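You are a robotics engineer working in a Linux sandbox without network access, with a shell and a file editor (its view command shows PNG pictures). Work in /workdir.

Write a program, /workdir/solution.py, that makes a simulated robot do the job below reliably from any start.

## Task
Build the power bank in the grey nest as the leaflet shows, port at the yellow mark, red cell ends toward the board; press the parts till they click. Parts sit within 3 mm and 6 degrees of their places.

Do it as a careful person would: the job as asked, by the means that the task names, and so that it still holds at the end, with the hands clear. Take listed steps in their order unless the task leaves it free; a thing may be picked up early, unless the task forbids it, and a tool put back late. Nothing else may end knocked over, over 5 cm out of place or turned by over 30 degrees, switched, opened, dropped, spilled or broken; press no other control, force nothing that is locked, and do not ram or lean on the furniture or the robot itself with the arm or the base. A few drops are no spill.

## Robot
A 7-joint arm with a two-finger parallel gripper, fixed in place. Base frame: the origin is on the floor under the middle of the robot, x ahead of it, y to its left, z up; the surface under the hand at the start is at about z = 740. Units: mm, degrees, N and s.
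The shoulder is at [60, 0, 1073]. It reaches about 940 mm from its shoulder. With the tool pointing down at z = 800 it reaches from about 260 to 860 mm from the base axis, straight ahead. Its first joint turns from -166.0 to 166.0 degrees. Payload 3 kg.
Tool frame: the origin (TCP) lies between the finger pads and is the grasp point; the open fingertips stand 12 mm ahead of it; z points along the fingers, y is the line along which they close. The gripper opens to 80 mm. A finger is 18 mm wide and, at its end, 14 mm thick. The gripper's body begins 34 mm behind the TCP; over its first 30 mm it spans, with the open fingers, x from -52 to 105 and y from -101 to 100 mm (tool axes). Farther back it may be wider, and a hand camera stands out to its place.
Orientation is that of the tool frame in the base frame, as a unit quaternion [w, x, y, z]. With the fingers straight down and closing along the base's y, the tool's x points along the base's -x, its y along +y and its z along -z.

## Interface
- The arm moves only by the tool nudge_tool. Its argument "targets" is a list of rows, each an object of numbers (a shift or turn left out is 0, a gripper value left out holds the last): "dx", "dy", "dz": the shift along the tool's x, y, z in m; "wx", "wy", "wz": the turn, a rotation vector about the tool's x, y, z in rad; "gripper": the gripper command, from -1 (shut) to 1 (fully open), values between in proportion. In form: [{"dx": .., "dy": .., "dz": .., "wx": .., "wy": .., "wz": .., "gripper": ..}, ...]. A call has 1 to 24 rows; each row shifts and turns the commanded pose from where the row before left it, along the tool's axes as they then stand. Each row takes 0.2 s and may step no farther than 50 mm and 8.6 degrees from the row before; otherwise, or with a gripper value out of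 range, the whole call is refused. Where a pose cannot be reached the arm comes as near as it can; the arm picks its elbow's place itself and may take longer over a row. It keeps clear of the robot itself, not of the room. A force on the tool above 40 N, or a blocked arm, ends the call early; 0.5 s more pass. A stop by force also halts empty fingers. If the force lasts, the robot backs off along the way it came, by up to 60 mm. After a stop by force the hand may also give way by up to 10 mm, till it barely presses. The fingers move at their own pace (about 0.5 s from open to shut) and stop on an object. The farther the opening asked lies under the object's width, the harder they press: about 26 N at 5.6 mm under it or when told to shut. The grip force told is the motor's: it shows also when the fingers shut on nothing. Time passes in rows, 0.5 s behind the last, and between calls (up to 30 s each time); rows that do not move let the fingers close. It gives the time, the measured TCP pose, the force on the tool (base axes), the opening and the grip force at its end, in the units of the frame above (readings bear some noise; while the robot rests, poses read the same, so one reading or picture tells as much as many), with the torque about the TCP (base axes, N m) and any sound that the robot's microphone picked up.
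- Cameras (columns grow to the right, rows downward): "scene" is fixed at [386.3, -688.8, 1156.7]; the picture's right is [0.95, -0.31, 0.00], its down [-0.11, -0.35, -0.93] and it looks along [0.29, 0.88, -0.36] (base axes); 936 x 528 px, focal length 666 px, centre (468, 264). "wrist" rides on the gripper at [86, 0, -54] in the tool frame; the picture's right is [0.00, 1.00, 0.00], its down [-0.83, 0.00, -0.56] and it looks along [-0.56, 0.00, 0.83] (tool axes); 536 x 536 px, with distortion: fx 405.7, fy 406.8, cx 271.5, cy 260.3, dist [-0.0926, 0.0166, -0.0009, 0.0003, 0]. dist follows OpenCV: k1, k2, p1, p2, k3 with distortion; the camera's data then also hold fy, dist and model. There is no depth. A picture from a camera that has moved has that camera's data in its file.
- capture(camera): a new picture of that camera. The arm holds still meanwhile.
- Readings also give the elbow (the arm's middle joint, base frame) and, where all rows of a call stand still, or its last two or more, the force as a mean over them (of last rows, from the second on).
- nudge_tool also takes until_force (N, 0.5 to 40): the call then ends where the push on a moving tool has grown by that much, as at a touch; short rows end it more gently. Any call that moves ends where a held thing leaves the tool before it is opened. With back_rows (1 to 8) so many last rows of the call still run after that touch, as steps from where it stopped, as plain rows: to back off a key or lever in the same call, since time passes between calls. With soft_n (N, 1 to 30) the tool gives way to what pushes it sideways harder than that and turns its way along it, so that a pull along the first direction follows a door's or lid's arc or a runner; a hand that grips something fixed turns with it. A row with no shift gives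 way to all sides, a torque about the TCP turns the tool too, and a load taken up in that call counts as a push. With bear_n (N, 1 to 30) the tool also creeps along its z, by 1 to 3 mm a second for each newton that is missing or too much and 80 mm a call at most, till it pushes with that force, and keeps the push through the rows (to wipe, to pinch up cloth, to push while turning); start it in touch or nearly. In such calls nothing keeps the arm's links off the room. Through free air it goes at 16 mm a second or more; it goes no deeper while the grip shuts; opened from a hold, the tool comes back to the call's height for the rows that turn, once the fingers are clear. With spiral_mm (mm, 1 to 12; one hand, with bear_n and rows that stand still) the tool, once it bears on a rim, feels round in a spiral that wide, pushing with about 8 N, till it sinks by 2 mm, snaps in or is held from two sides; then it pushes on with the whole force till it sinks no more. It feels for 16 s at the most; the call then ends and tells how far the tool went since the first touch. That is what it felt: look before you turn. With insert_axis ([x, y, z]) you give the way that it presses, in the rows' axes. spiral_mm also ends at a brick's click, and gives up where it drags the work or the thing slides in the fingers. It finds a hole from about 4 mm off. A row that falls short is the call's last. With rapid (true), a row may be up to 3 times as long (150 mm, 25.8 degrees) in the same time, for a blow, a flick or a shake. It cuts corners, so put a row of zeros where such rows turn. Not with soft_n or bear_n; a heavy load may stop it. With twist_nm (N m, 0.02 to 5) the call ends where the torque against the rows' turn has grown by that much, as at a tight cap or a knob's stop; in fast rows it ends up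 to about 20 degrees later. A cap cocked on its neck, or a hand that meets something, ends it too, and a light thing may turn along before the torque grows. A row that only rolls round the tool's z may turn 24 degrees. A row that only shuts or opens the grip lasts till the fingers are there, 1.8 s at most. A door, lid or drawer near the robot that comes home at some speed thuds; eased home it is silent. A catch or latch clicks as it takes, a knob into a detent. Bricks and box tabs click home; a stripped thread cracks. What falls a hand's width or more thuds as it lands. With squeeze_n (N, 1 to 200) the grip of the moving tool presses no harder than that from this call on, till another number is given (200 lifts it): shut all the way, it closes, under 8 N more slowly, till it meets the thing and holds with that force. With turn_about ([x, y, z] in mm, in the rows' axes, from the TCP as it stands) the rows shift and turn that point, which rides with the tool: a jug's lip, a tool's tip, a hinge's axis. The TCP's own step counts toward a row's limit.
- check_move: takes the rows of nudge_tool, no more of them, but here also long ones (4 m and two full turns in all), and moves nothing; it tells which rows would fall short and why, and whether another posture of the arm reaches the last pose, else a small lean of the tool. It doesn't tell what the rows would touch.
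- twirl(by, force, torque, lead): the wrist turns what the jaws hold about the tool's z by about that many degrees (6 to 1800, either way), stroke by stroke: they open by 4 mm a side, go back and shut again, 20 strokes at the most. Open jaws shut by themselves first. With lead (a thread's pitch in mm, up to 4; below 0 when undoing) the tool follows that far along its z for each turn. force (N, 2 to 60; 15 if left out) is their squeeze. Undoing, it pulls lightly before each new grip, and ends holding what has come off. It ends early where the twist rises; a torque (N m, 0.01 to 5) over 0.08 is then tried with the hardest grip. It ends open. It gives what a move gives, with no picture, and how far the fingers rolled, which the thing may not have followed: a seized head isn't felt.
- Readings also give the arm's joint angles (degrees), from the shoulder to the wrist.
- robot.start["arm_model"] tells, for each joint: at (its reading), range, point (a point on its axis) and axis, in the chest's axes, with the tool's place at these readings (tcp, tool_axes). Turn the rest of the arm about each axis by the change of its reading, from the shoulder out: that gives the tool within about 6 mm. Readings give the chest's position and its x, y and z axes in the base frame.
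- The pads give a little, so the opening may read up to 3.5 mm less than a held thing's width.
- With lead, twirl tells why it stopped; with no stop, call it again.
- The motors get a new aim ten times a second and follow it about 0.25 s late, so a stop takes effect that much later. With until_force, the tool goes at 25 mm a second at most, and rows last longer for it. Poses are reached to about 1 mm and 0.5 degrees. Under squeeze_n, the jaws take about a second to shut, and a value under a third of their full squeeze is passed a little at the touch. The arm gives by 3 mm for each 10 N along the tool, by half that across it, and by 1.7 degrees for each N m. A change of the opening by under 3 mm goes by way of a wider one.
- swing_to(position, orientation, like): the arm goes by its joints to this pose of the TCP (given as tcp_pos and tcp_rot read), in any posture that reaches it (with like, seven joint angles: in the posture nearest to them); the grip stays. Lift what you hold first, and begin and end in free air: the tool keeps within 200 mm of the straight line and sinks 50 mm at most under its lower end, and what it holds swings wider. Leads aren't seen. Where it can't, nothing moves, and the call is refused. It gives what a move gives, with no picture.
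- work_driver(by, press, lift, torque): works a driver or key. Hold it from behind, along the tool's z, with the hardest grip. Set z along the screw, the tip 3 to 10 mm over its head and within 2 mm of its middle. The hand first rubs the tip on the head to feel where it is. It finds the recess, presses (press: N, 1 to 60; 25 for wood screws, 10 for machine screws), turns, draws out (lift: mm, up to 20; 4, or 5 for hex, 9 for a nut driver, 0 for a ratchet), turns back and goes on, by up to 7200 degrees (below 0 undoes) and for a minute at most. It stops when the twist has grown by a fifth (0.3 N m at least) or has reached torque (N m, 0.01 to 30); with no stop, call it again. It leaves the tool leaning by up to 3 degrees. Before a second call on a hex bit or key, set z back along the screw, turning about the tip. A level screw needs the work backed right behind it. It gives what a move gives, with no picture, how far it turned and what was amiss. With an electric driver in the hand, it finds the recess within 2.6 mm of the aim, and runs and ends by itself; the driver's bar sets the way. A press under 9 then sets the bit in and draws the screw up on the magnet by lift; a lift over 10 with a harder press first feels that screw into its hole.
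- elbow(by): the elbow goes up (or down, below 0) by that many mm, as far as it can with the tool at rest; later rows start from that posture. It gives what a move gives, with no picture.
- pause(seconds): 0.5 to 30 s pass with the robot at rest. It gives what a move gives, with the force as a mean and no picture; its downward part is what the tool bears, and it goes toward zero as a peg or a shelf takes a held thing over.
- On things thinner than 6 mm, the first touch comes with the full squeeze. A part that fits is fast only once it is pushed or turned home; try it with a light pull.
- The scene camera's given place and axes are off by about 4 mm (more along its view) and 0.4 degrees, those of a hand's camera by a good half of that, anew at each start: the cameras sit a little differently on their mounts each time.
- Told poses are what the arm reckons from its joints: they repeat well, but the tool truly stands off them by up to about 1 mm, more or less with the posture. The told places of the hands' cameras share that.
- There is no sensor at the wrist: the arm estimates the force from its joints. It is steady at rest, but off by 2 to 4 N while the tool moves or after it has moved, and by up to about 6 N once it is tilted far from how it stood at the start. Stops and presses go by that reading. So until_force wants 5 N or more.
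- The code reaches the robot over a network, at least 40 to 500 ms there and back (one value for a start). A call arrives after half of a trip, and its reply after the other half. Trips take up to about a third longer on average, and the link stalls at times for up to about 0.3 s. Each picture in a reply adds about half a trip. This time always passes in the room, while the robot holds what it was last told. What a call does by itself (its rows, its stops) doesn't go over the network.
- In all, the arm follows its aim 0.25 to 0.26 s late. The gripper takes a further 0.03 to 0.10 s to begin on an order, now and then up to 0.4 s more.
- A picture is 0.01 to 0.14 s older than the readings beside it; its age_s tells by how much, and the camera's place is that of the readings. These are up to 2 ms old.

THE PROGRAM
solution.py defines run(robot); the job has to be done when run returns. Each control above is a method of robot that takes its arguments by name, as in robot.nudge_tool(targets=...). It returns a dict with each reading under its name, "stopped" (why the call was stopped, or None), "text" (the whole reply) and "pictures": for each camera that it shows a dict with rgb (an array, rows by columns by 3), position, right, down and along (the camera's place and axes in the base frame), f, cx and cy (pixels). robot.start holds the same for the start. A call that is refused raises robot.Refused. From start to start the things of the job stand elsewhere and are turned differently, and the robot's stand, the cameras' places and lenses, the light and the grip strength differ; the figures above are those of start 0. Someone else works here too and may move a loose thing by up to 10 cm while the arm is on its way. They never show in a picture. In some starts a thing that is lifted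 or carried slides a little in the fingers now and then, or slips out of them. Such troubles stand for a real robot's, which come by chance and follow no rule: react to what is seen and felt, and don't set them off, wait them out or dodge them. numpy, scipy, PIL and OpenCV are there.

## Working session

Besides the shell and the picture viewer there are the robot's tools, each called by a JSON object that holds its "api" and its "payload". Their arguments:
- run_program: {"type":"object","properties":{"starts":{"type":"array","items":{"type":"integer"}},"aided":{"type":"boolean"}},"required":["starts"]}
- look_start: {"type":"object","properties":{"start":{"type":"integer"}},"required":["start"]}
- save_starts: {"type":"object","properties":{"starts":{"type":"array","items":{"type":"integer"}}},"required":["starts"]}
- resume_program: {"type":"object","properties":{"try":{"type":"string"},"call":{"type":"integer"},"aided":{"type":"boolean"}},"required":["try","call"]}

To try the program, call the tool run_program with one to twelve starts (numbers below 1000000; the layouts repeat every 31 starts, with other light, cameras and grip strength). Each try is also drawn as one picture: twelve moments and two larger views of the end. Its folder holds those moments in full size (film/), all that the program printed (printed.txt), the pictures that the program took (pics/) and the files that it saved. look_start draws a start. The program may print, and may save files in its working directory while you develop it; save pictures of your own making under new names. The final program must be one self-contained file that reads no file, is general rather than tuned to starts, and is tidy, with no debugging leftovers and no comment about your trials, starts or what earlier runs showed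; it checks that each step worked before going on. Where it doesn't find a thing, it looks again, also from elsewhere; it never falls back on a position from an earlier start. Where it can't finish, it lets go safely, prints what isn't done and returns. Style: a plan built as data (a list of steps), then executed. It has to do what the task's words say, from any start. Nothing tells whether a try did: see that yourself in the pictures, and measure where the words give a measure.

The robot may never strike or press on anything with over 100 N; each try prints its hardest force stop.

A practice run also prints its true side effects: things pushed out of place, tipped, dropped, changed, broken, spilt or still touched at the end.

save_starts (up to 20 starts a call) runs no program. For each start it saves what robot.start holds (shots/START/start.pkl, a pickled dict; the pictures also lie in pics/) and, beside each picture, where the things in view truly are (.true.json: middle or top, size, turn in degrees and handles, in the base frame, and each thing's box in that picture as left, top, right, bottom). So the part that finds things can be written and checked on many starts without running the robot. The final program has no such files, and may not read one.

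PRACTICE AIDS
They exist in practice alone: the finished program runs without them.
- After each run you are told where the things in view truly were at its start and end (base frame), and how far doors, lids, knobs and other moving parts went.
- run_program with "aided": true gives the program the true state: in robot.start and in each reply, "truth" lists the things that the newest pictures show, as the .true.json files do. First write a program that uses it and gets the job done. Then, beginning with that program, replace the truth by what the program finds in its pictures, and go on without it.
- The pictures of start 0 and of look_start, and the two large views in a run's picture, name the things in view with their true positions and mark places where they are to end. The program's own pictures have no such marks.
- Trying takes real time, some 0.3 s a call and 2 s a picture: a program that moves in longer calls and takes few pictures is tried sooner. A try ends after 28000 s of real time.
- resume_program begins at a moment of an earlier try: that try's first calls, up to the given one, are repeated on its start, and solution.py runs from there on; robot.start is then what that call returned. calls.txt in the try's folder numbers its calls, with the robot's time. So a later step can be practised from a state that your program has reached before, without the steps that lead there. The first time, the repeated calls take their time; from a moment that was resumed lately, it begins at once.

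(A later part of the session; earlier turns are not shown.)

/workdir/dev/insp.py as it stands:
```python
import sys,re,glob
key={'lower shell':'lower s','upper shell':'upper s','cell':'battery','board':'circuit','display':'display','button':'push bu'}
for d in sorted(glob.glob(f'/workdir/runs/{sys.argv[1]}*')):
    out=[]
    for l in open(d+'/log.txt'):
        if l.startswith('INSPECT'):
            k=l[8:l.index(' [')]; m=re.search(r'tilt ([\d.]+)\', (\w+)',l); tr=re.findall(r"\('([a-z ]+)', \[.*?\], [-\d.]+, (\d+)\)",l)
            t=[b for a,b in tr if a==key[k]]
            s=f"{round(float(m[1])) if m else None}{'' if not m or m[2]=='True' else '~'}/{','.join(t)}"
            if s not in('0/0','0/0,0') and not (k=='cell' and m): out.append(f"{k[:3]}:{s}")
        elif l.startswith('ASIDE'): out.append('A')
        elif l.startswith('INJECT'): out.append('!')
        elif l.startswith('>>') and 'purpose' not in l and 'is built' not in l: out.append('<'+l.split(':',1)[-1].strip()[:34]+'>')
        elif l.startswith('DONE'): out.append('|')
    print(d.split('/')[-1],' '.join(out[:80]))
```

{"api": "run_program", "payload": {"starts": [51,54,55,56,57,58,60,61], "aided": true}}

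```text
start 51: the program ran to its end; ended at 584 s after 262 calls; force stops 0; side effects: none; picture: runs/032_start51/film.png
truly, at the start (base frame, mm): lower shell middle [530.0, 73.0, 749.0], turned 4.0 degrees; circuit board middle [577.0, -21.0, 746.0], turned 68.0 degrees; battery cell middle [685.0, 406.0, 750.0], turned 17.0 degrees; battery cell middle [878.0, 258.0, 751.0], turned 100.0 degrees; display module middle [588.0, -82.0, 747.0], turned -128.0 degrees; upper shell middle [667.0, -124.0, 749.0], turned -104.0 degrees; push button middle [812.0, 38.0, 747.0], turned -98.0 degrees; small parts holder middle [640.0, -260.0, 744.0], turned -90.0 degrees
truly, at the end (base frame, mm): lower shell middle [679.0, 39.0, 759.0], turned -90.0 degrees; display module middle [679.0, 7.0, 766.0], turned -90.0 degrees; upper shell middle [680.0, 39.0, 770.0], turned -90.0 degrees; push button middle [663.0, 7.0, 779.0], turned -46.0 degrees; cell rest middle [741.0, 220.0, 743.0], turned -79.0 degrees; small parts holder middle [640.0, -260.0, 744.0], turned -90.0 degrees; power bank leaflet middle [965.0, -39.0, 873.0], turned -85.0 degrees
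The power bank is built.

start 54: the program ran to its end; ended at 505 s after 245 calls; force stops 0; side effects: none; picture: runs/032_start54/film.png
truly, at the start (base frame, mm): lower shell middle [519.0, 292.0, 749.0], turned 104.0 degrees; circuit board middle [560.0, -55.0, 746.0], turned -1.0 degrees; battery cell middle [747.0, 341.0, 750.0], turned -21.0 degrees; battery cell middle [879.0, 242.0, 750.0], turned -74.0 degrees; display module middle [726.0, 74.0, 747.0], turned -129.0 degrees; upper shell middle [585.0, 127.0, 749.0], turned 118.0 degrees; push button middle [662.0, 67.0, 747.0], turned 16.0 degrees; small parts holder middle [690.0, -110.0, 744.0], turned -90.0 degrees
truly, at the end (base frame, mm): lower shell middle [730.0, 190.0, 759.0], turned -90.0 degrees; display module middle [729.0, 158.0, 766.0], turned -89.0 degrees; upper shell middle [729.0, 190.0, 770.0], turned -90.0 degrees; push button middle [713.0, 159.0, 778.0], turned 60.0 degrees; small parts holder middle [690.0, -110.0, 744.0], turned -90.0 degrees; cell rest middle [805.0, 410.0, 743.0], turned -90.0 degrees; power bank leaflet middle [1020.0, 146.0, 873.0], turned -90.0 degrees
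The power bank is built.

start 55: the program ran to its end; ended at 520 s after 264 calls; force stops 0; side effects: none; picture: runs/032_start55/film.png
truly, at the start (base frame, mm): lower shell middle [519.0, 149.0, 749.0], turned 6.0 degrees; circuit board middle [724.0, -48.0, 746.0], turned 168.0 degrees; battery cell middle [693.0, 304.0, 750.0], turned 110.0 degrees; battery cell middle [859.0, 273.0, 750.0], turned 92.0 degrees; display module middle [761.0, -170.0, 747.0], turned 97.0 degrees; upper shell middle [533.0, -171.0, 749.0], turned -39.0 degrees; push button middle [581.0, 57.0, 747.0], turned 83.0 degrees
truly, at the end (base frame, mm): lower shell middle [730.0, 139.0, 759.0], turned -90.0 degrees; display module middle [730.0, 107.0, 766.0], turned 90.0 degrees; upper shell middle [731.0, 140.0, 769.0], turned -90.0 degrees; push button middle [714.0, 108.0, 776.0], turned 129.0 degrees; small parts holder middle [690.0, -160.0, 744.0], turned -90.0 degrees; cell rest middle [805.0, 360.0, 743.0], turned -90.0 degrees; power bank leaflet middle [997.0, 119.0, 873.0], turned -94.0 degrees
The power bank is built.

start 56: the program ran to its end; ended at 595 s after 311 calls; force stops 0; side effects: none; picture: runs/032_start56/film.png
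truly, at the start (base frame, mm): lower shell middle [570.0, 211.0, 749.0], turned -26.0 degrees; circuit board middle [541.0, 19.0, 746.0], turned -30.0 degrees; battery cell middle [676.0, 262.0, 750.0], turned 64.0 degrees; battery cell middle [856.0, 343.0, 750.0], turned -144.0 degrees; display module middle [725.0, -361.0, 747.0], turned -93.0 degrees; upper shell middle [777.0, -58.0, 749.0], turned -89.0 degrees; push button middle [644.0, -136.0, 747.0], turned 61.0 degrees; cell rest middle [755.0, 260.0, 743.0], turned -90.0 degrees
truly, at the end (base frame, mm): lower shell middle [679.0, 39.0, 759.0], turned -90.0 degrees; display module middle [679.0, 7.0, 766.0], turned -90.0 degrees; upper shell middle [679.0, 39.0, 769.0], turned -90.0 degrees; push button middle [663.0, 8.0, 776.0], turned 105.0 degrees; cell rest middle [755.0, 260.0, 743.0], turned -90.0 degrees; power bank leaflet middle [926.0, -14.0, 873.0], turned -90.0 degrees; small parts holder middle [640.0, -260.0, 744.0], turned -90.0 degrees
The power bank is built.

start 57: the program ran to its end; ended at 508 s after 282 calls; force stops 0; side effects: none; picture: runs/032_start57/film.png
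truly, at the start (base frame, mm): lower shell middle [535.0, 180.0, 749.0], turned -34.0 degrees; circuit board middle [677.0, -79.0, 746.0], turned -46.0 degrees; battery cell middle [587.0, 341.0, 751.0], turned -103.0 degrees; battery cell middle [787.0, 167.0, 750.0], turned 99.0 degrees; display module middle [798.0, 87.0, 747.0], turned -74.0 degrees; upper shell middle [814.0, -189.0, 749.0], turned -89.0 degrees; push button middle [576.0, -34.0, 747.0], turned -137.0 degrees; cell rest middle [738.0, 300.0, 743.0], turned -86.0 degrees
truly, at the end (base frame, mm): lower shell middle [680.0, 90.0, 759.0], turned -90.0 degrees; display module middle [680.0, 57.0, 766.0], turned -90.0 degrees; upper shell middle [680.0, 90.0, 770.0], turned -90.0 degrees; push button middle [664.0, 58.0, 777.0], turned -92.0 degrees; cell rest middle [738.0, 300.0, 743.0], turned -86.0 degrees; small parts holder middle [640.0, -210.0, 744.0], turned -90.0 degrees; power bank leaflet middle [930.0, 117.0, 873.0], turned -90.0 degrees
The power bank is built.

start 58: the program ran to its end; ended at 567 s after 286 calls; force stops 0; side effects: none; picture: runs/032_start58/film.png
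truly, at the start (base frame, mm): lower shell middle [609.0, 322.0, 749.0], turned -127.0 degrees; circuit board middle [663.0, -12.0, 746.0], turned -92.0 degrees; battery cell middle [812.0, 265.0, 754.0], turned -63.0 degrees; battery cell middle [822.0, 365.0, 750.0], turned 176.0 degrees; display module middle [602.0, -125.0, 747.0], turned 167.0 degrees; upper shell middle [596.0, 108.0, 749.0], turned 74.0 degrees; push button middle [846.0, -61.0, 747.0], turned -153.0 degrees; small parts holder middle [690.0, -160.0, 744.0], turned -90.0 degrees
truly, at the end (base frame, mm): lower shell middle [730.0, 140.0, 759.0], turned -90.0 degrees; display module middle [731.0, 107.0, 766.0], turned -90.0 degrees; upper shell middle [730.0, 140.0, 769.0], turned -90.0 degrees; push button middle [714.0, 108.0, 776.0], turned -107.0 degrees; cell rest middle [831.0, 276.0, 743.0], turned -63.0 degrees; small parts holder middle [690.0, -160.0, 744.0], turned -90.0 degrees; power bank leaflet middle [1021.0, 77.0, 873.0], turned -92.0 degrees
The power bank is built.

start 60: the program ran to its end; ended at 537 s after 282 calls; force stops 0; side effects: none; picture: runs/032_start60/film.png
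truly, at the start (base frame, mm): lower shell middle [514.0, 298.0, 749.0], turned -32.0 degrees; circuit board middle [655.0, 89.0, 746.0], turned -167.0 degrees; battery cell middle [739.0, 332.0, 750.0], turned 118.0 degrees; battery cell middle [829.0, 326.0, 750.0], turned 33.0 degrees; display module middle [816.0, 103.0, 747.0], turned 29.0 degrees; upper shell middle [836.0, -81.0, 749.0], turned 30.0 degrees; push button middle [641.0, 170.0, 747.0], turned -91.0 degrees; small parts holder middle [690.0, -110.0, 744.0], turned -90.0 degrees
truly, at the end (base frame, mm): lower shell middle [730.0, 190.0, 759.0], turned -90.0 degrees; display module middle [730.0, 158.0, 766.0], turned 88.0 degrees; upper shell middle [730.0, 190.0, 769.0], turned -90.0 degrees; push button middle [714.0, 159.0, 777.0], turned -59.0 degrees; small parts holder middle [690.0, -110.0, 744.0], turned -90.0 degrees; cell rest middle [805.0, 410.0, 743.0], turned -90.0 degrees; power bank leaflet middle [1014.0, 216.0, 873.0], turned -90.0 degrees
display module: the display does not stand in its seat
The power bank is built.

start 61: the program ran to its end; ended at 518 s after 251 calls; force stops 0; side effects: none; picture: runs/032_start61/film.png
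truly, at the start (base frame, mm): lower shell middle [516.0, 197.0, 749.0], turned -9.0 degrees; circuit board middle [674.0, 31.0, 746.0], turned -99.0 degrees; battery cell middle [661.0, 503.0, 750.0], turned -17.0 degrees; battery cell middle [854.0, 308.0, 751.0], turned -104.0 degrees; display module middle [885.0, -46.0, 747.0], turned -166.0 degrees; upper shell middle [479.0, 11.0, 749.0], turned 145.0 degrees; push button middle [762.0, 158.0, 747.0], turned -92.0 degrees; small parts holder middle [640.0, -110.0, 744.0], turned -90.0 degrees
truly, at the end (base frame, mm): lower shell middle [679.0, 189.0, 759.0], turned -90.0 degrees; display module middle [679.0, 157.0, 766.0], turned -89.0 degrees; upper shell middle [680.0, 189.0, 770.0], turned -90.0 degrees; push button middle [663.0, 157.0, 777.0], turned -66.0 degrees; small parts holder middle [640.0, -110.0, 744.0], turned -90.0 degrees; cell rest middle [767.0, 371.0, 743.0], turned -71.0 degrees; power bank leaflet middle [971.0, 206.0, 873.0], turned -90.0 degrees
The power bank is built.
```

```bash
cd /workdir/dev; python3 insp.py 032; grep -h "DONE push" ../runs/032*/log.txt
```

```text
032_start51 | | | | | | but:4~/0 |
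032_start54 | | | | | | |
032_start55 | | | | | | |
032_start56 | | A | | | A | |
032_start57 | | | | A | | |
032_start58 | | A | | | | |
032_start60 | | A | boa:0~/0 | <the display does not stand in its > dis:4~/5 | | |
032_start61 | | | | | | |
DONE push button clicks 5 cpu 72
DONE push button clicks 5 cpu 70
DONE push button clicks 5 cpu 68
DONE push button clicks 5 cpu 103
DONE push button clicks 5 cpu 78
DONE push button clicks 5 cpu 71
DONE push button clicks 5 cpu 81
DONE push button clicks 5 cpu 71
```

```bash
cd /workdir; ls; ls dev; wc -l dev/p*.py solution.py; cat dev/build.sh; ls runs | tail -20
```

```text
dev
pics
runs
shots
solution.py
start0
_inj.py
a.png
a1.png
a18.png
b.png
ba.py
bad1.pkl
bad2.pkl
base.py
build.sh
c1.txt
c2.txt
chain.py
ed.py
exp1.py
exp2.py
exp_base.py
f_drop.py
f_err.py
f_probe.py
inj.sh
insp.py
lay.py
m_scene_0.png
m_scene_1.png
m_scene_2.png
m_wrist_0.png
m_wrist_1.png
mc.py
models_dev.py
mont.py
o18
off.py
old2
ov.py
p1_geom.py
p2_parts.py
p3_view.py
p4_find.py
p5_arm.py
p6_bench.py
p7_job.py
p9_dev.py
show.py
sol.py
summ.py
t1.py
t2.py
util.py
x.py
x2.py
x3.py
   176 dev/p1_geom.py
   198 dev/p2_parts.py
   146 dev/p3_view.py
   271 dev/p4_find.py
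   113 dev/p5_arm.py
   303 dev/p6_bench.py
   389 dev/p7_job.py
    82 dev/p9_dev.py
  1678 solution.py
  3356 total
#!/bin/bash
cd /workdir/dev
cat p1_geom.py p2_parts.py p3_view.py p4_find.py p5_arm.py p6_bench.py p7_job.py > sol.py
cp sol.py ../solution.py
if [ "$1" != "final" ]; then
cat p9_dev.py >> ../solution.py
[ -n "$1" ] && cat "$1" >> ../solution.py
fi
python3 -c "import ast;ast.parse(open('../solution.py').read())"
029_start41
029_start42
030_start43
030_start44
030_start45
030_start46
031_start48
031_start49
031_start50
031_start51
031_start52
031_start53
032_start51
032_start54
032_start55
032_start56
032_start57
032_start58
032_start60
032_start61
```

```bash
cd /workdir/dev; cat p1_geom.py p2_parts.py
```

```text
"""Builds the power bank in the nest.

The wrist camera finds the nest and the parts by fitting edge models to its pictures. Each step of PLAN picks a
part, measures it in the hand, lowers it into its seat, looks at it there and presses it home. A part that has
been moved, has slipped or sits wrongly is looked for and taken again.
"""
from contextlib import suppress
from dataclasses import dataclass, replace
from itertools import islice, product

import cv2
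import numpy as np
from scipy.spatial import ConvexHull
from scipy.spatial.transform import Rotation

# ---------------------------------------------------------------- poses (4 x 4, mm and degrees)

X, Y, Z = np.eye(3)
LEVEL = np.eye(4)


def pose(position=(0, 0, 0), rotation=None):
    T = np.eye(4)
    T[:3, 3] = position
    if rotation is not None:
        T[:3, :3] = rotation
    return T


def shift(x=0.0, y=0.0, z=0.0):
    return pose((x, y, z))


def raised(T, height):
    return shift(z=height) @ T


def turn(axis, degrees):
    return pose(rotation=Rotation.from_rotvec(np.radians(degrees) * np.asarray(axis, float)).as_matrix())


def inv(T):
    return pose(-T[:3, :3].T @ T[:3, 3], T[:3, :3].T)


def apply(T, points):
    return np.asarray(points, float) @ T[:3, :3].T + T[:3, 3]


def lowest(T, points):
    return apply(T, points)[:, 2].min()


def twist(vector):
    """The pose of six numbers: a shift and a rotation vector."""
    return pose(vector[:3], Rotation.from_rotvec(np.radians(vector[3:])).as_matrix())


def untwist(T):
    return np.r_[T[:3, 3], np.degrees(Rotation.from_matrix(T[:3, :3]).as_rotvec())]


def heading(T):
    return np.degrees(np.arctan2(T[1, 0], T[0, 0]))


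def wrap(degrees):
    return (degrees + 180) % 360 - 180


def unit(v):
    return v / (np.linalg.norm(v, axis=-1, keepdims=True) + 1e-12)


# ---------------------------------------------------------------- shapes made of convex bodies

def layer(x0, x1, y0, y1, z, radius=0.0, steps=3):
    """Corners of a level rectangle, rounded by radius."""
    points = []
    for k, (x, y) in enumerate([(x1 - radius, y1 - radius), (x0 + radius, y1 - radius),
                                (x0 + radius, y0 + radius), (x1 - radius, y0 + radius)]):
        for a in np.pi / 2 * (k + np.linspace(0, 1, steps + 1 if radius else 1)):
            points.append((x + radius * np.cos(a), y + radius * np.sin(a), z))
    return np.array(points)


def box(x0, x1, y0, y1, z0, z1, radius=0.0):
    return np.vstack([layer(x0, x1, y0, y1, z, radius) for z in (z0, z1)])


def lathe(x, y, profile, sides=20):
    """Corners of an upright round body; profile lists (radius, z)."""
    a = np.arange(sides) * 2 * np.pi / sides
    return np.vstack([np.c_[x + r * np.cos(a), y + r * np.sin(a), np.full(sides, z)] for r, z in profile])


def surface(corners, spacing):
    """Points all over a body given by two layers of four corners."""
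    sides = corners[1] - corners[0], corners[3] - corners[0], corners[4] - corners[0]
    u, v, w = np.meshgrid(*[np.linspace(0, 1, int(np.linalg.norm(s) / spacing) + 2) for s in sides])
    outer = (u % 1 == 0) | (v % 1 == 0) | (w % 1 == 0)
    u, v, w = u[outer, None], v[outer, None], w[outer, None]
    low, high = [(c[0] * (1 - u) + c[1] * u) * (1 - v) + (c[3] * (1 - u) + c[2] * u) * v
                 for c in (corners[:4], corners[4:])]
    return low * (1 - w) + high * w


class Convex:
    def __init__(self, corners, colour):
        hull = ConvexHull(corners)
        self.corners, self.colour = corners, np.array(colour, float)
        _, first = np.unique(hull.equations.round(5), axis=0, return_index=True)
        self.planes = hull.equations[first]
        self.edges = [np.delete(face, k) for i, face in enumerate(hull.simplices)
                      for k, j in enumerate(hull.neighbors[i])
                      if i < j and hull.equations[i, :3] @ hull.equations[j, :3] < 0.99999]
        self.centre = (corners.min(0) + corners.max(0)) / 2
        self.radius = np.linalg.norm(corners - self.centre, axis=1).max()

    def span(self, origin, rays):
        """Where rays enter and leave the body."""
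        slope = rays @ self.planes[:, :3].T
        t = -(self.planes[:, :3] @ origin + self.planes[:, 3]) / np.where(slope == 0, 1e-12, slope)
        return np.where(slope < 0, t, -1e9).max(1), np.where(slope < 0, 1e9, t).min(1)


class Shape:
    """Convex bodies, each given as (corners, colour, pocket, ...) with pockets as (corners, colour)."""

    def __init__(self, bodies):
        self.bodies = [(Convex(*b[:2]), [Convex(*p) for p in b[2:]]) for b in bodies]
        pieces = [c for body, pockets in self.bodies for c in (body, *pockets)]
        starts = np.cumsum([0] + [len(c.corners) for c in pieces])
        self.corners = np.vstack([c.corners for c in pieces])
        self.edges = np.vstack([np.array(c.edges) + s for c, s in zip(pieces, starts)])
        self.low, self.high = self.corners.min(0), self.corners.max(0)
        self.centre = (self.low + self.high) / 2

    def trace(self, origin, rays):
        """Depth and colour of what rays meet first."""
        depth, colour = np.full(len(rays), np.inf), np.zeros_like(rays)
        directions = unit(rays)
        for body, pockets in self.bodies:
            offset = body.centre - origin
            i = np.flatnonzero(offset @ offset - (directions @ offset) ** 2 < body.radius ** 2)
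            if not len(i):
                continue
            t, out = body.span(origin, rays[i])
            c = np.tile(body.colour, (len(i), 1))
            for pocket in pockets:
                t0, t1 = pocket.span(origin, rays[i])
                through = (t0 < t + 1e-3) & (t < t1)
                t[through], c[through] = t1[through] + 1e-3, pocket.colour
            hit = (t < out) & (t > 0) & (t < depth[i])
            depth[i[hit]], colour[i[hit]] = t[hit], c[hit]
        return depth, colour

    def hull_points(self, spacing):
        """Points all over the box that encloses the shape."""
        return surface(box(*np.c_[self.low, self.high].ravel()), spacing)

    def edge_points(self, spacing):
        """Points along all edges, as pairs of corner numbers and the share of the way between them."""
        length = np.linalg.norm(np.diff(self.corners[self.edges], axis=1)[:, 0], axis=1)
        ends = np.cumsum(length)
        at = np.arange(spacing / 2, ends[-1], spacing)
        k = np.searchsorted(ends, at)
        return self.edges[k], 1 - (ends[k] - at) / length[k]


def merged(scene):
    """One shape from several (shape, pose)."""
    return Shape([(apply(T, body.corners), body.colour, *[(apply(T, p.corners), p.colour) for p in pockets])
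                  for shape, T in scene for body, pockets in shape.bodies])


# ---------------------------------------------------------------- what the things look like
# Each has z = 0 at its foot (the cell at its axis) and x toward its port end or red end.

GREEN, DARK_GREEN, BOARD_GREEN, MIRROR = (98, 122, 45), (30, 36, 20), (32, 78, 48), (45, 70, 55)
BLACK, VOID, GREY, STEEL, WHITE = (40, 40, 40), (5, 5, 5), (90, 90, 90), (135, 137, 135), (175, 175, 165)
YELLOW, RED, PURPLE, ORANGE, BLUE = (175, 140, 35), (135, 42, 38), (72, 52, 120), (155, 85, 42), (75, 130, 180)


def both_sides(corners):
    return [corners, corners * [1, -1, 1]]


def along_x(profile, sides):
    return apply(turn(Y, 90), lathe(0, 0, profile, sides))


def shell_body(*levels):
    return np.vstack([layer(inset - 59.9, 59.9 - inset, inset - 26.4, 26.4 - inset, z, 3.9 - inset / 2)
                      for z, inset in levels])


BRACKETS = [half * [s, 1, 1] for s in (1, -1)
            for arm in (box(38.6, 67.7, 27.1, 34.2, 8, 17.4), box(60.6, 67.7, 5.1, 34.2, 8, 17.4))
            for half in both_sides(arm)]
NEST = Shape([(box(-83.6, 83.6, -47.7, 47.7, 0, 9.2), GREY), (box(72, 81.1, -26.1, 26.1, 8, 9.25), YELLOW),
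              (box(-105.3, 105.3, -11.5, 11.5, 0, 3.4), GREY), *[(b, GREY) for b in BRACKETS]])
DIVIDERS = [np.vstack([box(20.2, 23.3, -22, 22, 2, 15), layer(21.5, 23.3, -22, 22, 17.7)]),
            np.vstack([box(-54, -50.3, -22, 22, 2, 15), layer(-54, -51.6, -22, 22, 17.7)])]
RIB = box(-40, 10, -1.4, 1.4, 2, 13.1)
LOWER = Shape([(shell_body((0, 1.6), (1.6, 0), (13.2, 0), (13.85, 0.65)), GREEN,
                (box(-57.6, 57.6, -24, 24, 2.95, 13.85, 2), GREEN)),
               (RIB, GREEN), *[(d, BLACK) for d in DIVIDERS],
               *[(b, colour) for mark, colour in [(box(4.75, 16.6, 5.25, 19.35, 2, 3), RED),
                                                  (box(6.7, 14.7, 11.3, 13.3, 2, 3.05), WHITE),
                                                  (box(9.7, 11.7, 8.3, 16.3, 2, 3.05), WHITE),
                                                  (box(-44.7, -36.9, 11.4, 13.2, 2, 3), BLACK)]
                 for b in both_sides(mark)]])
CELL = Shape([(along_x([(9.6, -34.7), (10.4, -33.9), (10.4, 22.2)], 32), PURPLE),
              (along_x([(10.4, 22.2), (10.4, 33.7), (9.6, 34.5)], 32), RED),
              (along_x([(8.1, -34.75), (8.1, -34)], 16), (100, 105, 108))])
BOARD = Shape([(box(-15.5, 12.3, -21.9, 21.9, 0, 1.2, 1), BOARD_GREEN,
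                *[(hole, BOARD_GREEN) for hole in both_sides(lathe(4.4, 16, [(2.15, -0.01), (2.15, 1.2)], 12))]),
               (box(1.5, 15.75, -6.95, 6.95, 1.2, 8.95), MIRROR), (box(1.5, 15.75, -6.95, 6.95, 8.95, 9.05), STEEL),
               (box(-12.05, -3.1, -8.4, 8.4, 1.2, 9.3), BLACK, (box(-9.3, -5.8, -5.3, 5.3, 3, 9.3), VOID)),
               (box(-11.5, -5.6, -19.5, -13.5, 1.2, 4.4), MIRROR), (box(-11.5, -5.6, -19.5, -13.5, 4.4, 4.5), STEEL),
               (lathe(-8.55, -16.5, [(1.55, 4.5), (1.55, 12.15)], 8), BLACK),
               (box(-12.9, -5.2, 12.05, 19.75, 1.2, 5.5), (60, 60, 62))])
DISPLAY = Shape([(box(-8.05, 8.05, -10.05, 10.05, 6, 13.8), (115, 117, 111)),
                 (box(-8.05, 8.05, -10.05, 10.05, 13.8, 13.9), WHITE), (box(-6.5, 6.5, -8, 8, 13, 13.95), BLACK),
                 *[(box(-4, 4, y - 1.25, y + 1.25, 13, 14), BLUE) for y in (-5.3, -1.77, 1.77, 5.3)],
                 (box(-1.27, 1.27, -5, 5, 0, 6), (60, 55, 25))])
UPPER = Shape([(shell_body((4.8, 0), (17.2, 0), (18.4, 1.2)), GREEN,
                (box(25.85, 39.45, -8.33, 8.33, 4, 18.4), DARK_GREEN),
                (lathe(31.7, -16.55, [(4.15, 4), (4.15, 18.4)]), DARK_GREEN))])
BUTTON = Shape([(lathe(0, 0, [(6.5, 8.5), (6.5, 12.7), (5.8, 13.4)], 24), ORANGE),
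                (lathe(0, 0, [(3.73, 0), (3.73, 8.5)], 16), ORANGE)])


def solid(*bodies):
    return [Convex(corners, GREY) for corners in bodies]


@dataclass
class Grip:
    """The pads close along axis on a width, centred on point; the fingertips go bite past it."""
    axis: np.ndarray
    width: float
    point: tuple
    bite: float
    cost: float = 0.0
    fitting: bool = True


@dataclass(eq=False)
class Kind:
    """A kind of part."""
    name: str
    colour: str
    patch: tuple                    # range of the area that shows its colour, in square mm
    shape: Shape
    solids: list                    # what the fingers must keep off
    grips: list
    gap: float                      # how far above its seat it is already guided
    tumble: float                   # how far it may be tilted after a fall
    symmetries: tuple = (LEVEL,)
    rests: tuple = (LEVEL,)         # how it can lie on the table, the handiest first
    round_about: int = -1           # number of the axis about which it is round
    top_heavy: bool = False

    def __post_init__(self):
        self.corners = np.vstack([body.corners for body in self.solids])
        self.rests = [raised(R, -lowest(R, self.corners)) for R in self.rests]
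        self.size = np.linalg.norm(self.shape.high - self.shape.low)


def shell_grips(z):
    return [Grip(Y, 53, (x, 0, z), bite, abs(x) / 3 + 6 * (5 - bite), abs(x) < 20 and bite == 5)
            for x in (0, -15, 15, -32, 32) for bite in (5, 0)]


KINDS = {kind.name: kind for kind in [
    Kind("lower shell", "green", (900, 14000), LOWER,
         solid(box(-60, 60, -26.5, 26.5, 0, 3), *both_sides(box(-60, 60, 24, 26.5, 0, 14)),
               box(57.5, 60, -26.5, 26.5, 0, 14), box(-60, -57.5, -26.5, 26.5, 0, 14), RIB, *DIVIDERS,
               *both_sides(lathe(44.4, 16, [(1.8, 3), (1.8, 12.8)], 6))),
         shell_grips(9), gap=1.0, tumble=35),
    Kind("upper shell", "green", (900, 14000), UPPER, solid(box(-60, 60, -26.5, 26.5, 0, 18.4)),
         shell_grips(12), gap=1.0, tumble=35),
    Kind("cell", "purple", (250, 3500), CELL, solid(along_x([(10.5, -35), (10.5, 35)], 16)),
         [Grip(X, 70, (0, 0, 0), 0), Grip(X, 70, (0, 0, 0), -4, 30),
          *[Grip(Y, 21, (x, 0, 0), bite, 40 + abs(x) - 3 * bite, False) for x in (0, -15, 15, -28, 28) for bite in (5, 2)]],
         gap=7.0, tumble=40, symmetries=[turn(X, a) for a in range(0, 360, 3)], round_about=0),
    Kind("board", "dark green", (120, 2500), BOARD,
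         solid(box(-15.5, 12.3, -22, 22, 0, 1.4), box(1.5, 15.8, -7, 7, 0, 9.2), box(-12, -3.1, -8.4, 8.4, 0, 9.3),
               box(-11.5, -5.6, -19.5, -13.5, 0, 4.5), box(-10.2, -7, -18.1, -14.9, 0, 12.2),
               box(-13, -5.2, 12, 19.8, 0, 5.5)),
         [Grip(Y, 14, (7.2, 0, 6.5), 2.0), Grip(X, 27.8, (1.9, 0, 6), 3.0, 30, False),
          Grip(Y, 44, (-1, 0, 0.7), 2.5, 40, False)],
         gap=5.0, tumble=55, rests=(LEVEL, turn(Y, 90), turn(X, 187))),
    Kind("display", "light blue", (50, 900), DISPLAY, solid(box(-8, 8, -10, 10, 6, 14), box(-1.3, 1.3, -5, 5, 0, 6)),
         [Grip(Y, 20, (0, 0, 11), 2), Grip(X, 16, (0, 0, 11), 2, 20, False),
          Grip(Y, 20, (0, 0, 9), 2, 25, False), Grip(X, 16, (0, 0, 9), 2, 25, False),
          *[Grip(Y, 20, (x, 0, 10), 1.5, 50, False) for x in (-5, 5)],
          *[Grip(X, 16, (0, y, 10), 1.5, 50, False) for y in (-6.5, 6.5)]],
         gap=3.0, tumble=180, symmetries=(LEVEL, turn(Z, 180)), top_heavy=True,
         rests=(LEVEL, turn(Y, 42), turn(X, 50), turn(Y, 90), turn(X, 90), turn(X, 180))),
    Kind("button", "orange", (40, 600), BUTTON,
         solid(lathe(0, 0, [(6.5, 8.5), (6.5, 13.5)], 12), lathe(0, 0, [(3.8, 0), (3.8, 8.5)], 8)),
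         [Grip(turn(Z, a)[:3, 1], *grip) for a in range(0, 180, 15)
          for grip in [(13, (0, 0, 11), 1.8), (7.5, (0, 0, 3), 1.8, 30, False)]],
         gap=4.0, tumble=180, symmetries=[turn(Z, a) for a in range(0, 360, 15)],
         rests=(LEVEL, turn(Y, 72), turn(Y, 90), turn(Y, 180)), round_about=2, top_heavy=True),
]}

# ---------------------------------------------------------------- the plan


@dataclass(eq=False)
class Step:
    """Put a part into a free one of seats (in the lower shell's frame) and press it home.

    presses lists (point of the part, mm of overtravel); later ones are made only if the earlier did not do it.
    """
    label: str
    kind: Kind
    seats: list
    presses: list
    proud: float = 0.0      # how high the part stands before it is pressed
    clicks: bool = True


SHELL_IN_NEST = shift(z=9.6)
CELL_SEATS = [shift(-15.05, y, 13.3) for y in (12.4, -12.4)]
CELL_PRESSES = [((0, 0, 10.5), 12), ((-15, 0, 10.5), 16), ((15, 0, 10.5), 16)]
PLAN = [
    Step("lower shell into the nest", KINDS["lower shell"], [LEVEL],
         [((-15, 0, 13.1), 7), ((-5, 0, 13.1), 12)], clicks=False),
    Step("first cell", KINDS["cell"], CELL_SEATS, CELL_PRESSES, proud=6.7),
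    Step("second cell", KINDS["cell"], CELL_SEATS, CELL_PRESSES, proud=6.7),
    Step("circuit board", KINDS["board"], [shift(40.1, 0, 6)], [((6, 0, 9.1), 9), ((6, 0, 9.1), 14)], clicks=False),
    Step("display module", KINDS["display"], [shift(32.55, 0, 9.3)], [((1, 0, 14), 11), ((1, 0, 14), 16)], proud=3.0),
    Step("upper shell", KINDS["upper shell"], [shift(0, 0, 9.9)],
         [((0, 0, 18.4), 13), ((0, 0, 18.4), 17), ((-30, 0, 18.4), 17), ((12, 0, 18.4), 17)], proud=1.0),
    Step("push button", KINDS["button"], [shift(31.7, -16.55, 19.7)], [((0, 0, 13.4), 11), ((0, 0, 13.4), 16)], proud=1.0),
]

# ---------------------------------------------------------------- the hand (tool frame)

DOWN = pose(rotation=np.diag([-1.0, 1, -1]))
MOUNT = shift(85.7, 0, -54.9) @ turn(Y, -34.2) @ turn(Z, 90)
TIP = 12.0
RELEASE = 3.2   # how much wider than a part the fingers open inside the build
FINGER_END = box(-5, 5, 3, 12, TIP - 1, TIP + 8)     # the space just ahead of a fingertip
FINGER_SHANK = np.vstack([layer(-9, 9, 8, 15.5, -5), layer(-10.5, 10.5, 10, 28, -25)])
FINGER_POINTS = np.vstack([surface(box(-9, 9, 0, 14.8, -5, TIP), 2.5), surface(FINGER_SHANK, 6),
                           surface(box(-10.5, 10.5, 0, 28, -36, -25), 8), np.linspace(-5 * Z, TIP * Z, 18)])
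BODY_POINTS = np.vstack([surface(np.vstack([layer(-22, 22, -101, 101, -34), layer(-32, 32, -101, 101, -120)]), 16),
                         surface(np.vstack([layer(-36, -22, -60, 60, -34), layer(-52, -22, -60, 60, -43)]), 8),
                         surface(box(-52, -25, -60, 60, -105, -43), 16),
                         apply(MOUNT, surface(box(-14, 14, -14, 14, -28, 3), 12)),
                         surface(box(-75, 75, -75, 75, -270, -125), 50)])
FINGER = Shape([(b, (58, 58, 58)) for b in (box(-9, 9, -0.1, 8.3, -5.6, 11.3), box(-9, 9, 8.3, 15.5, -5.6, 11.3),
                                            FINGER_SHANK, box(-11, 11, 13, 30, -45, -22))])


def hand_points(opening):
    return np.vstack([*both_sides(FINGER_POINTS + Y * opening / 2), BODY_POINTS])


def swung(in_hand, degrees):
    """A held part's pose in the tool after a swing about the line between the pads."""
    return shift(z=7) @ turn(Y, degrees) @ shift(z=-7) @ in_hand


def fingers(tool, opening):
    return [(FINGER, tool @ side @ shift(y=opening / 2)) for side in (np.eye(4), turn(Z, 180))]
```

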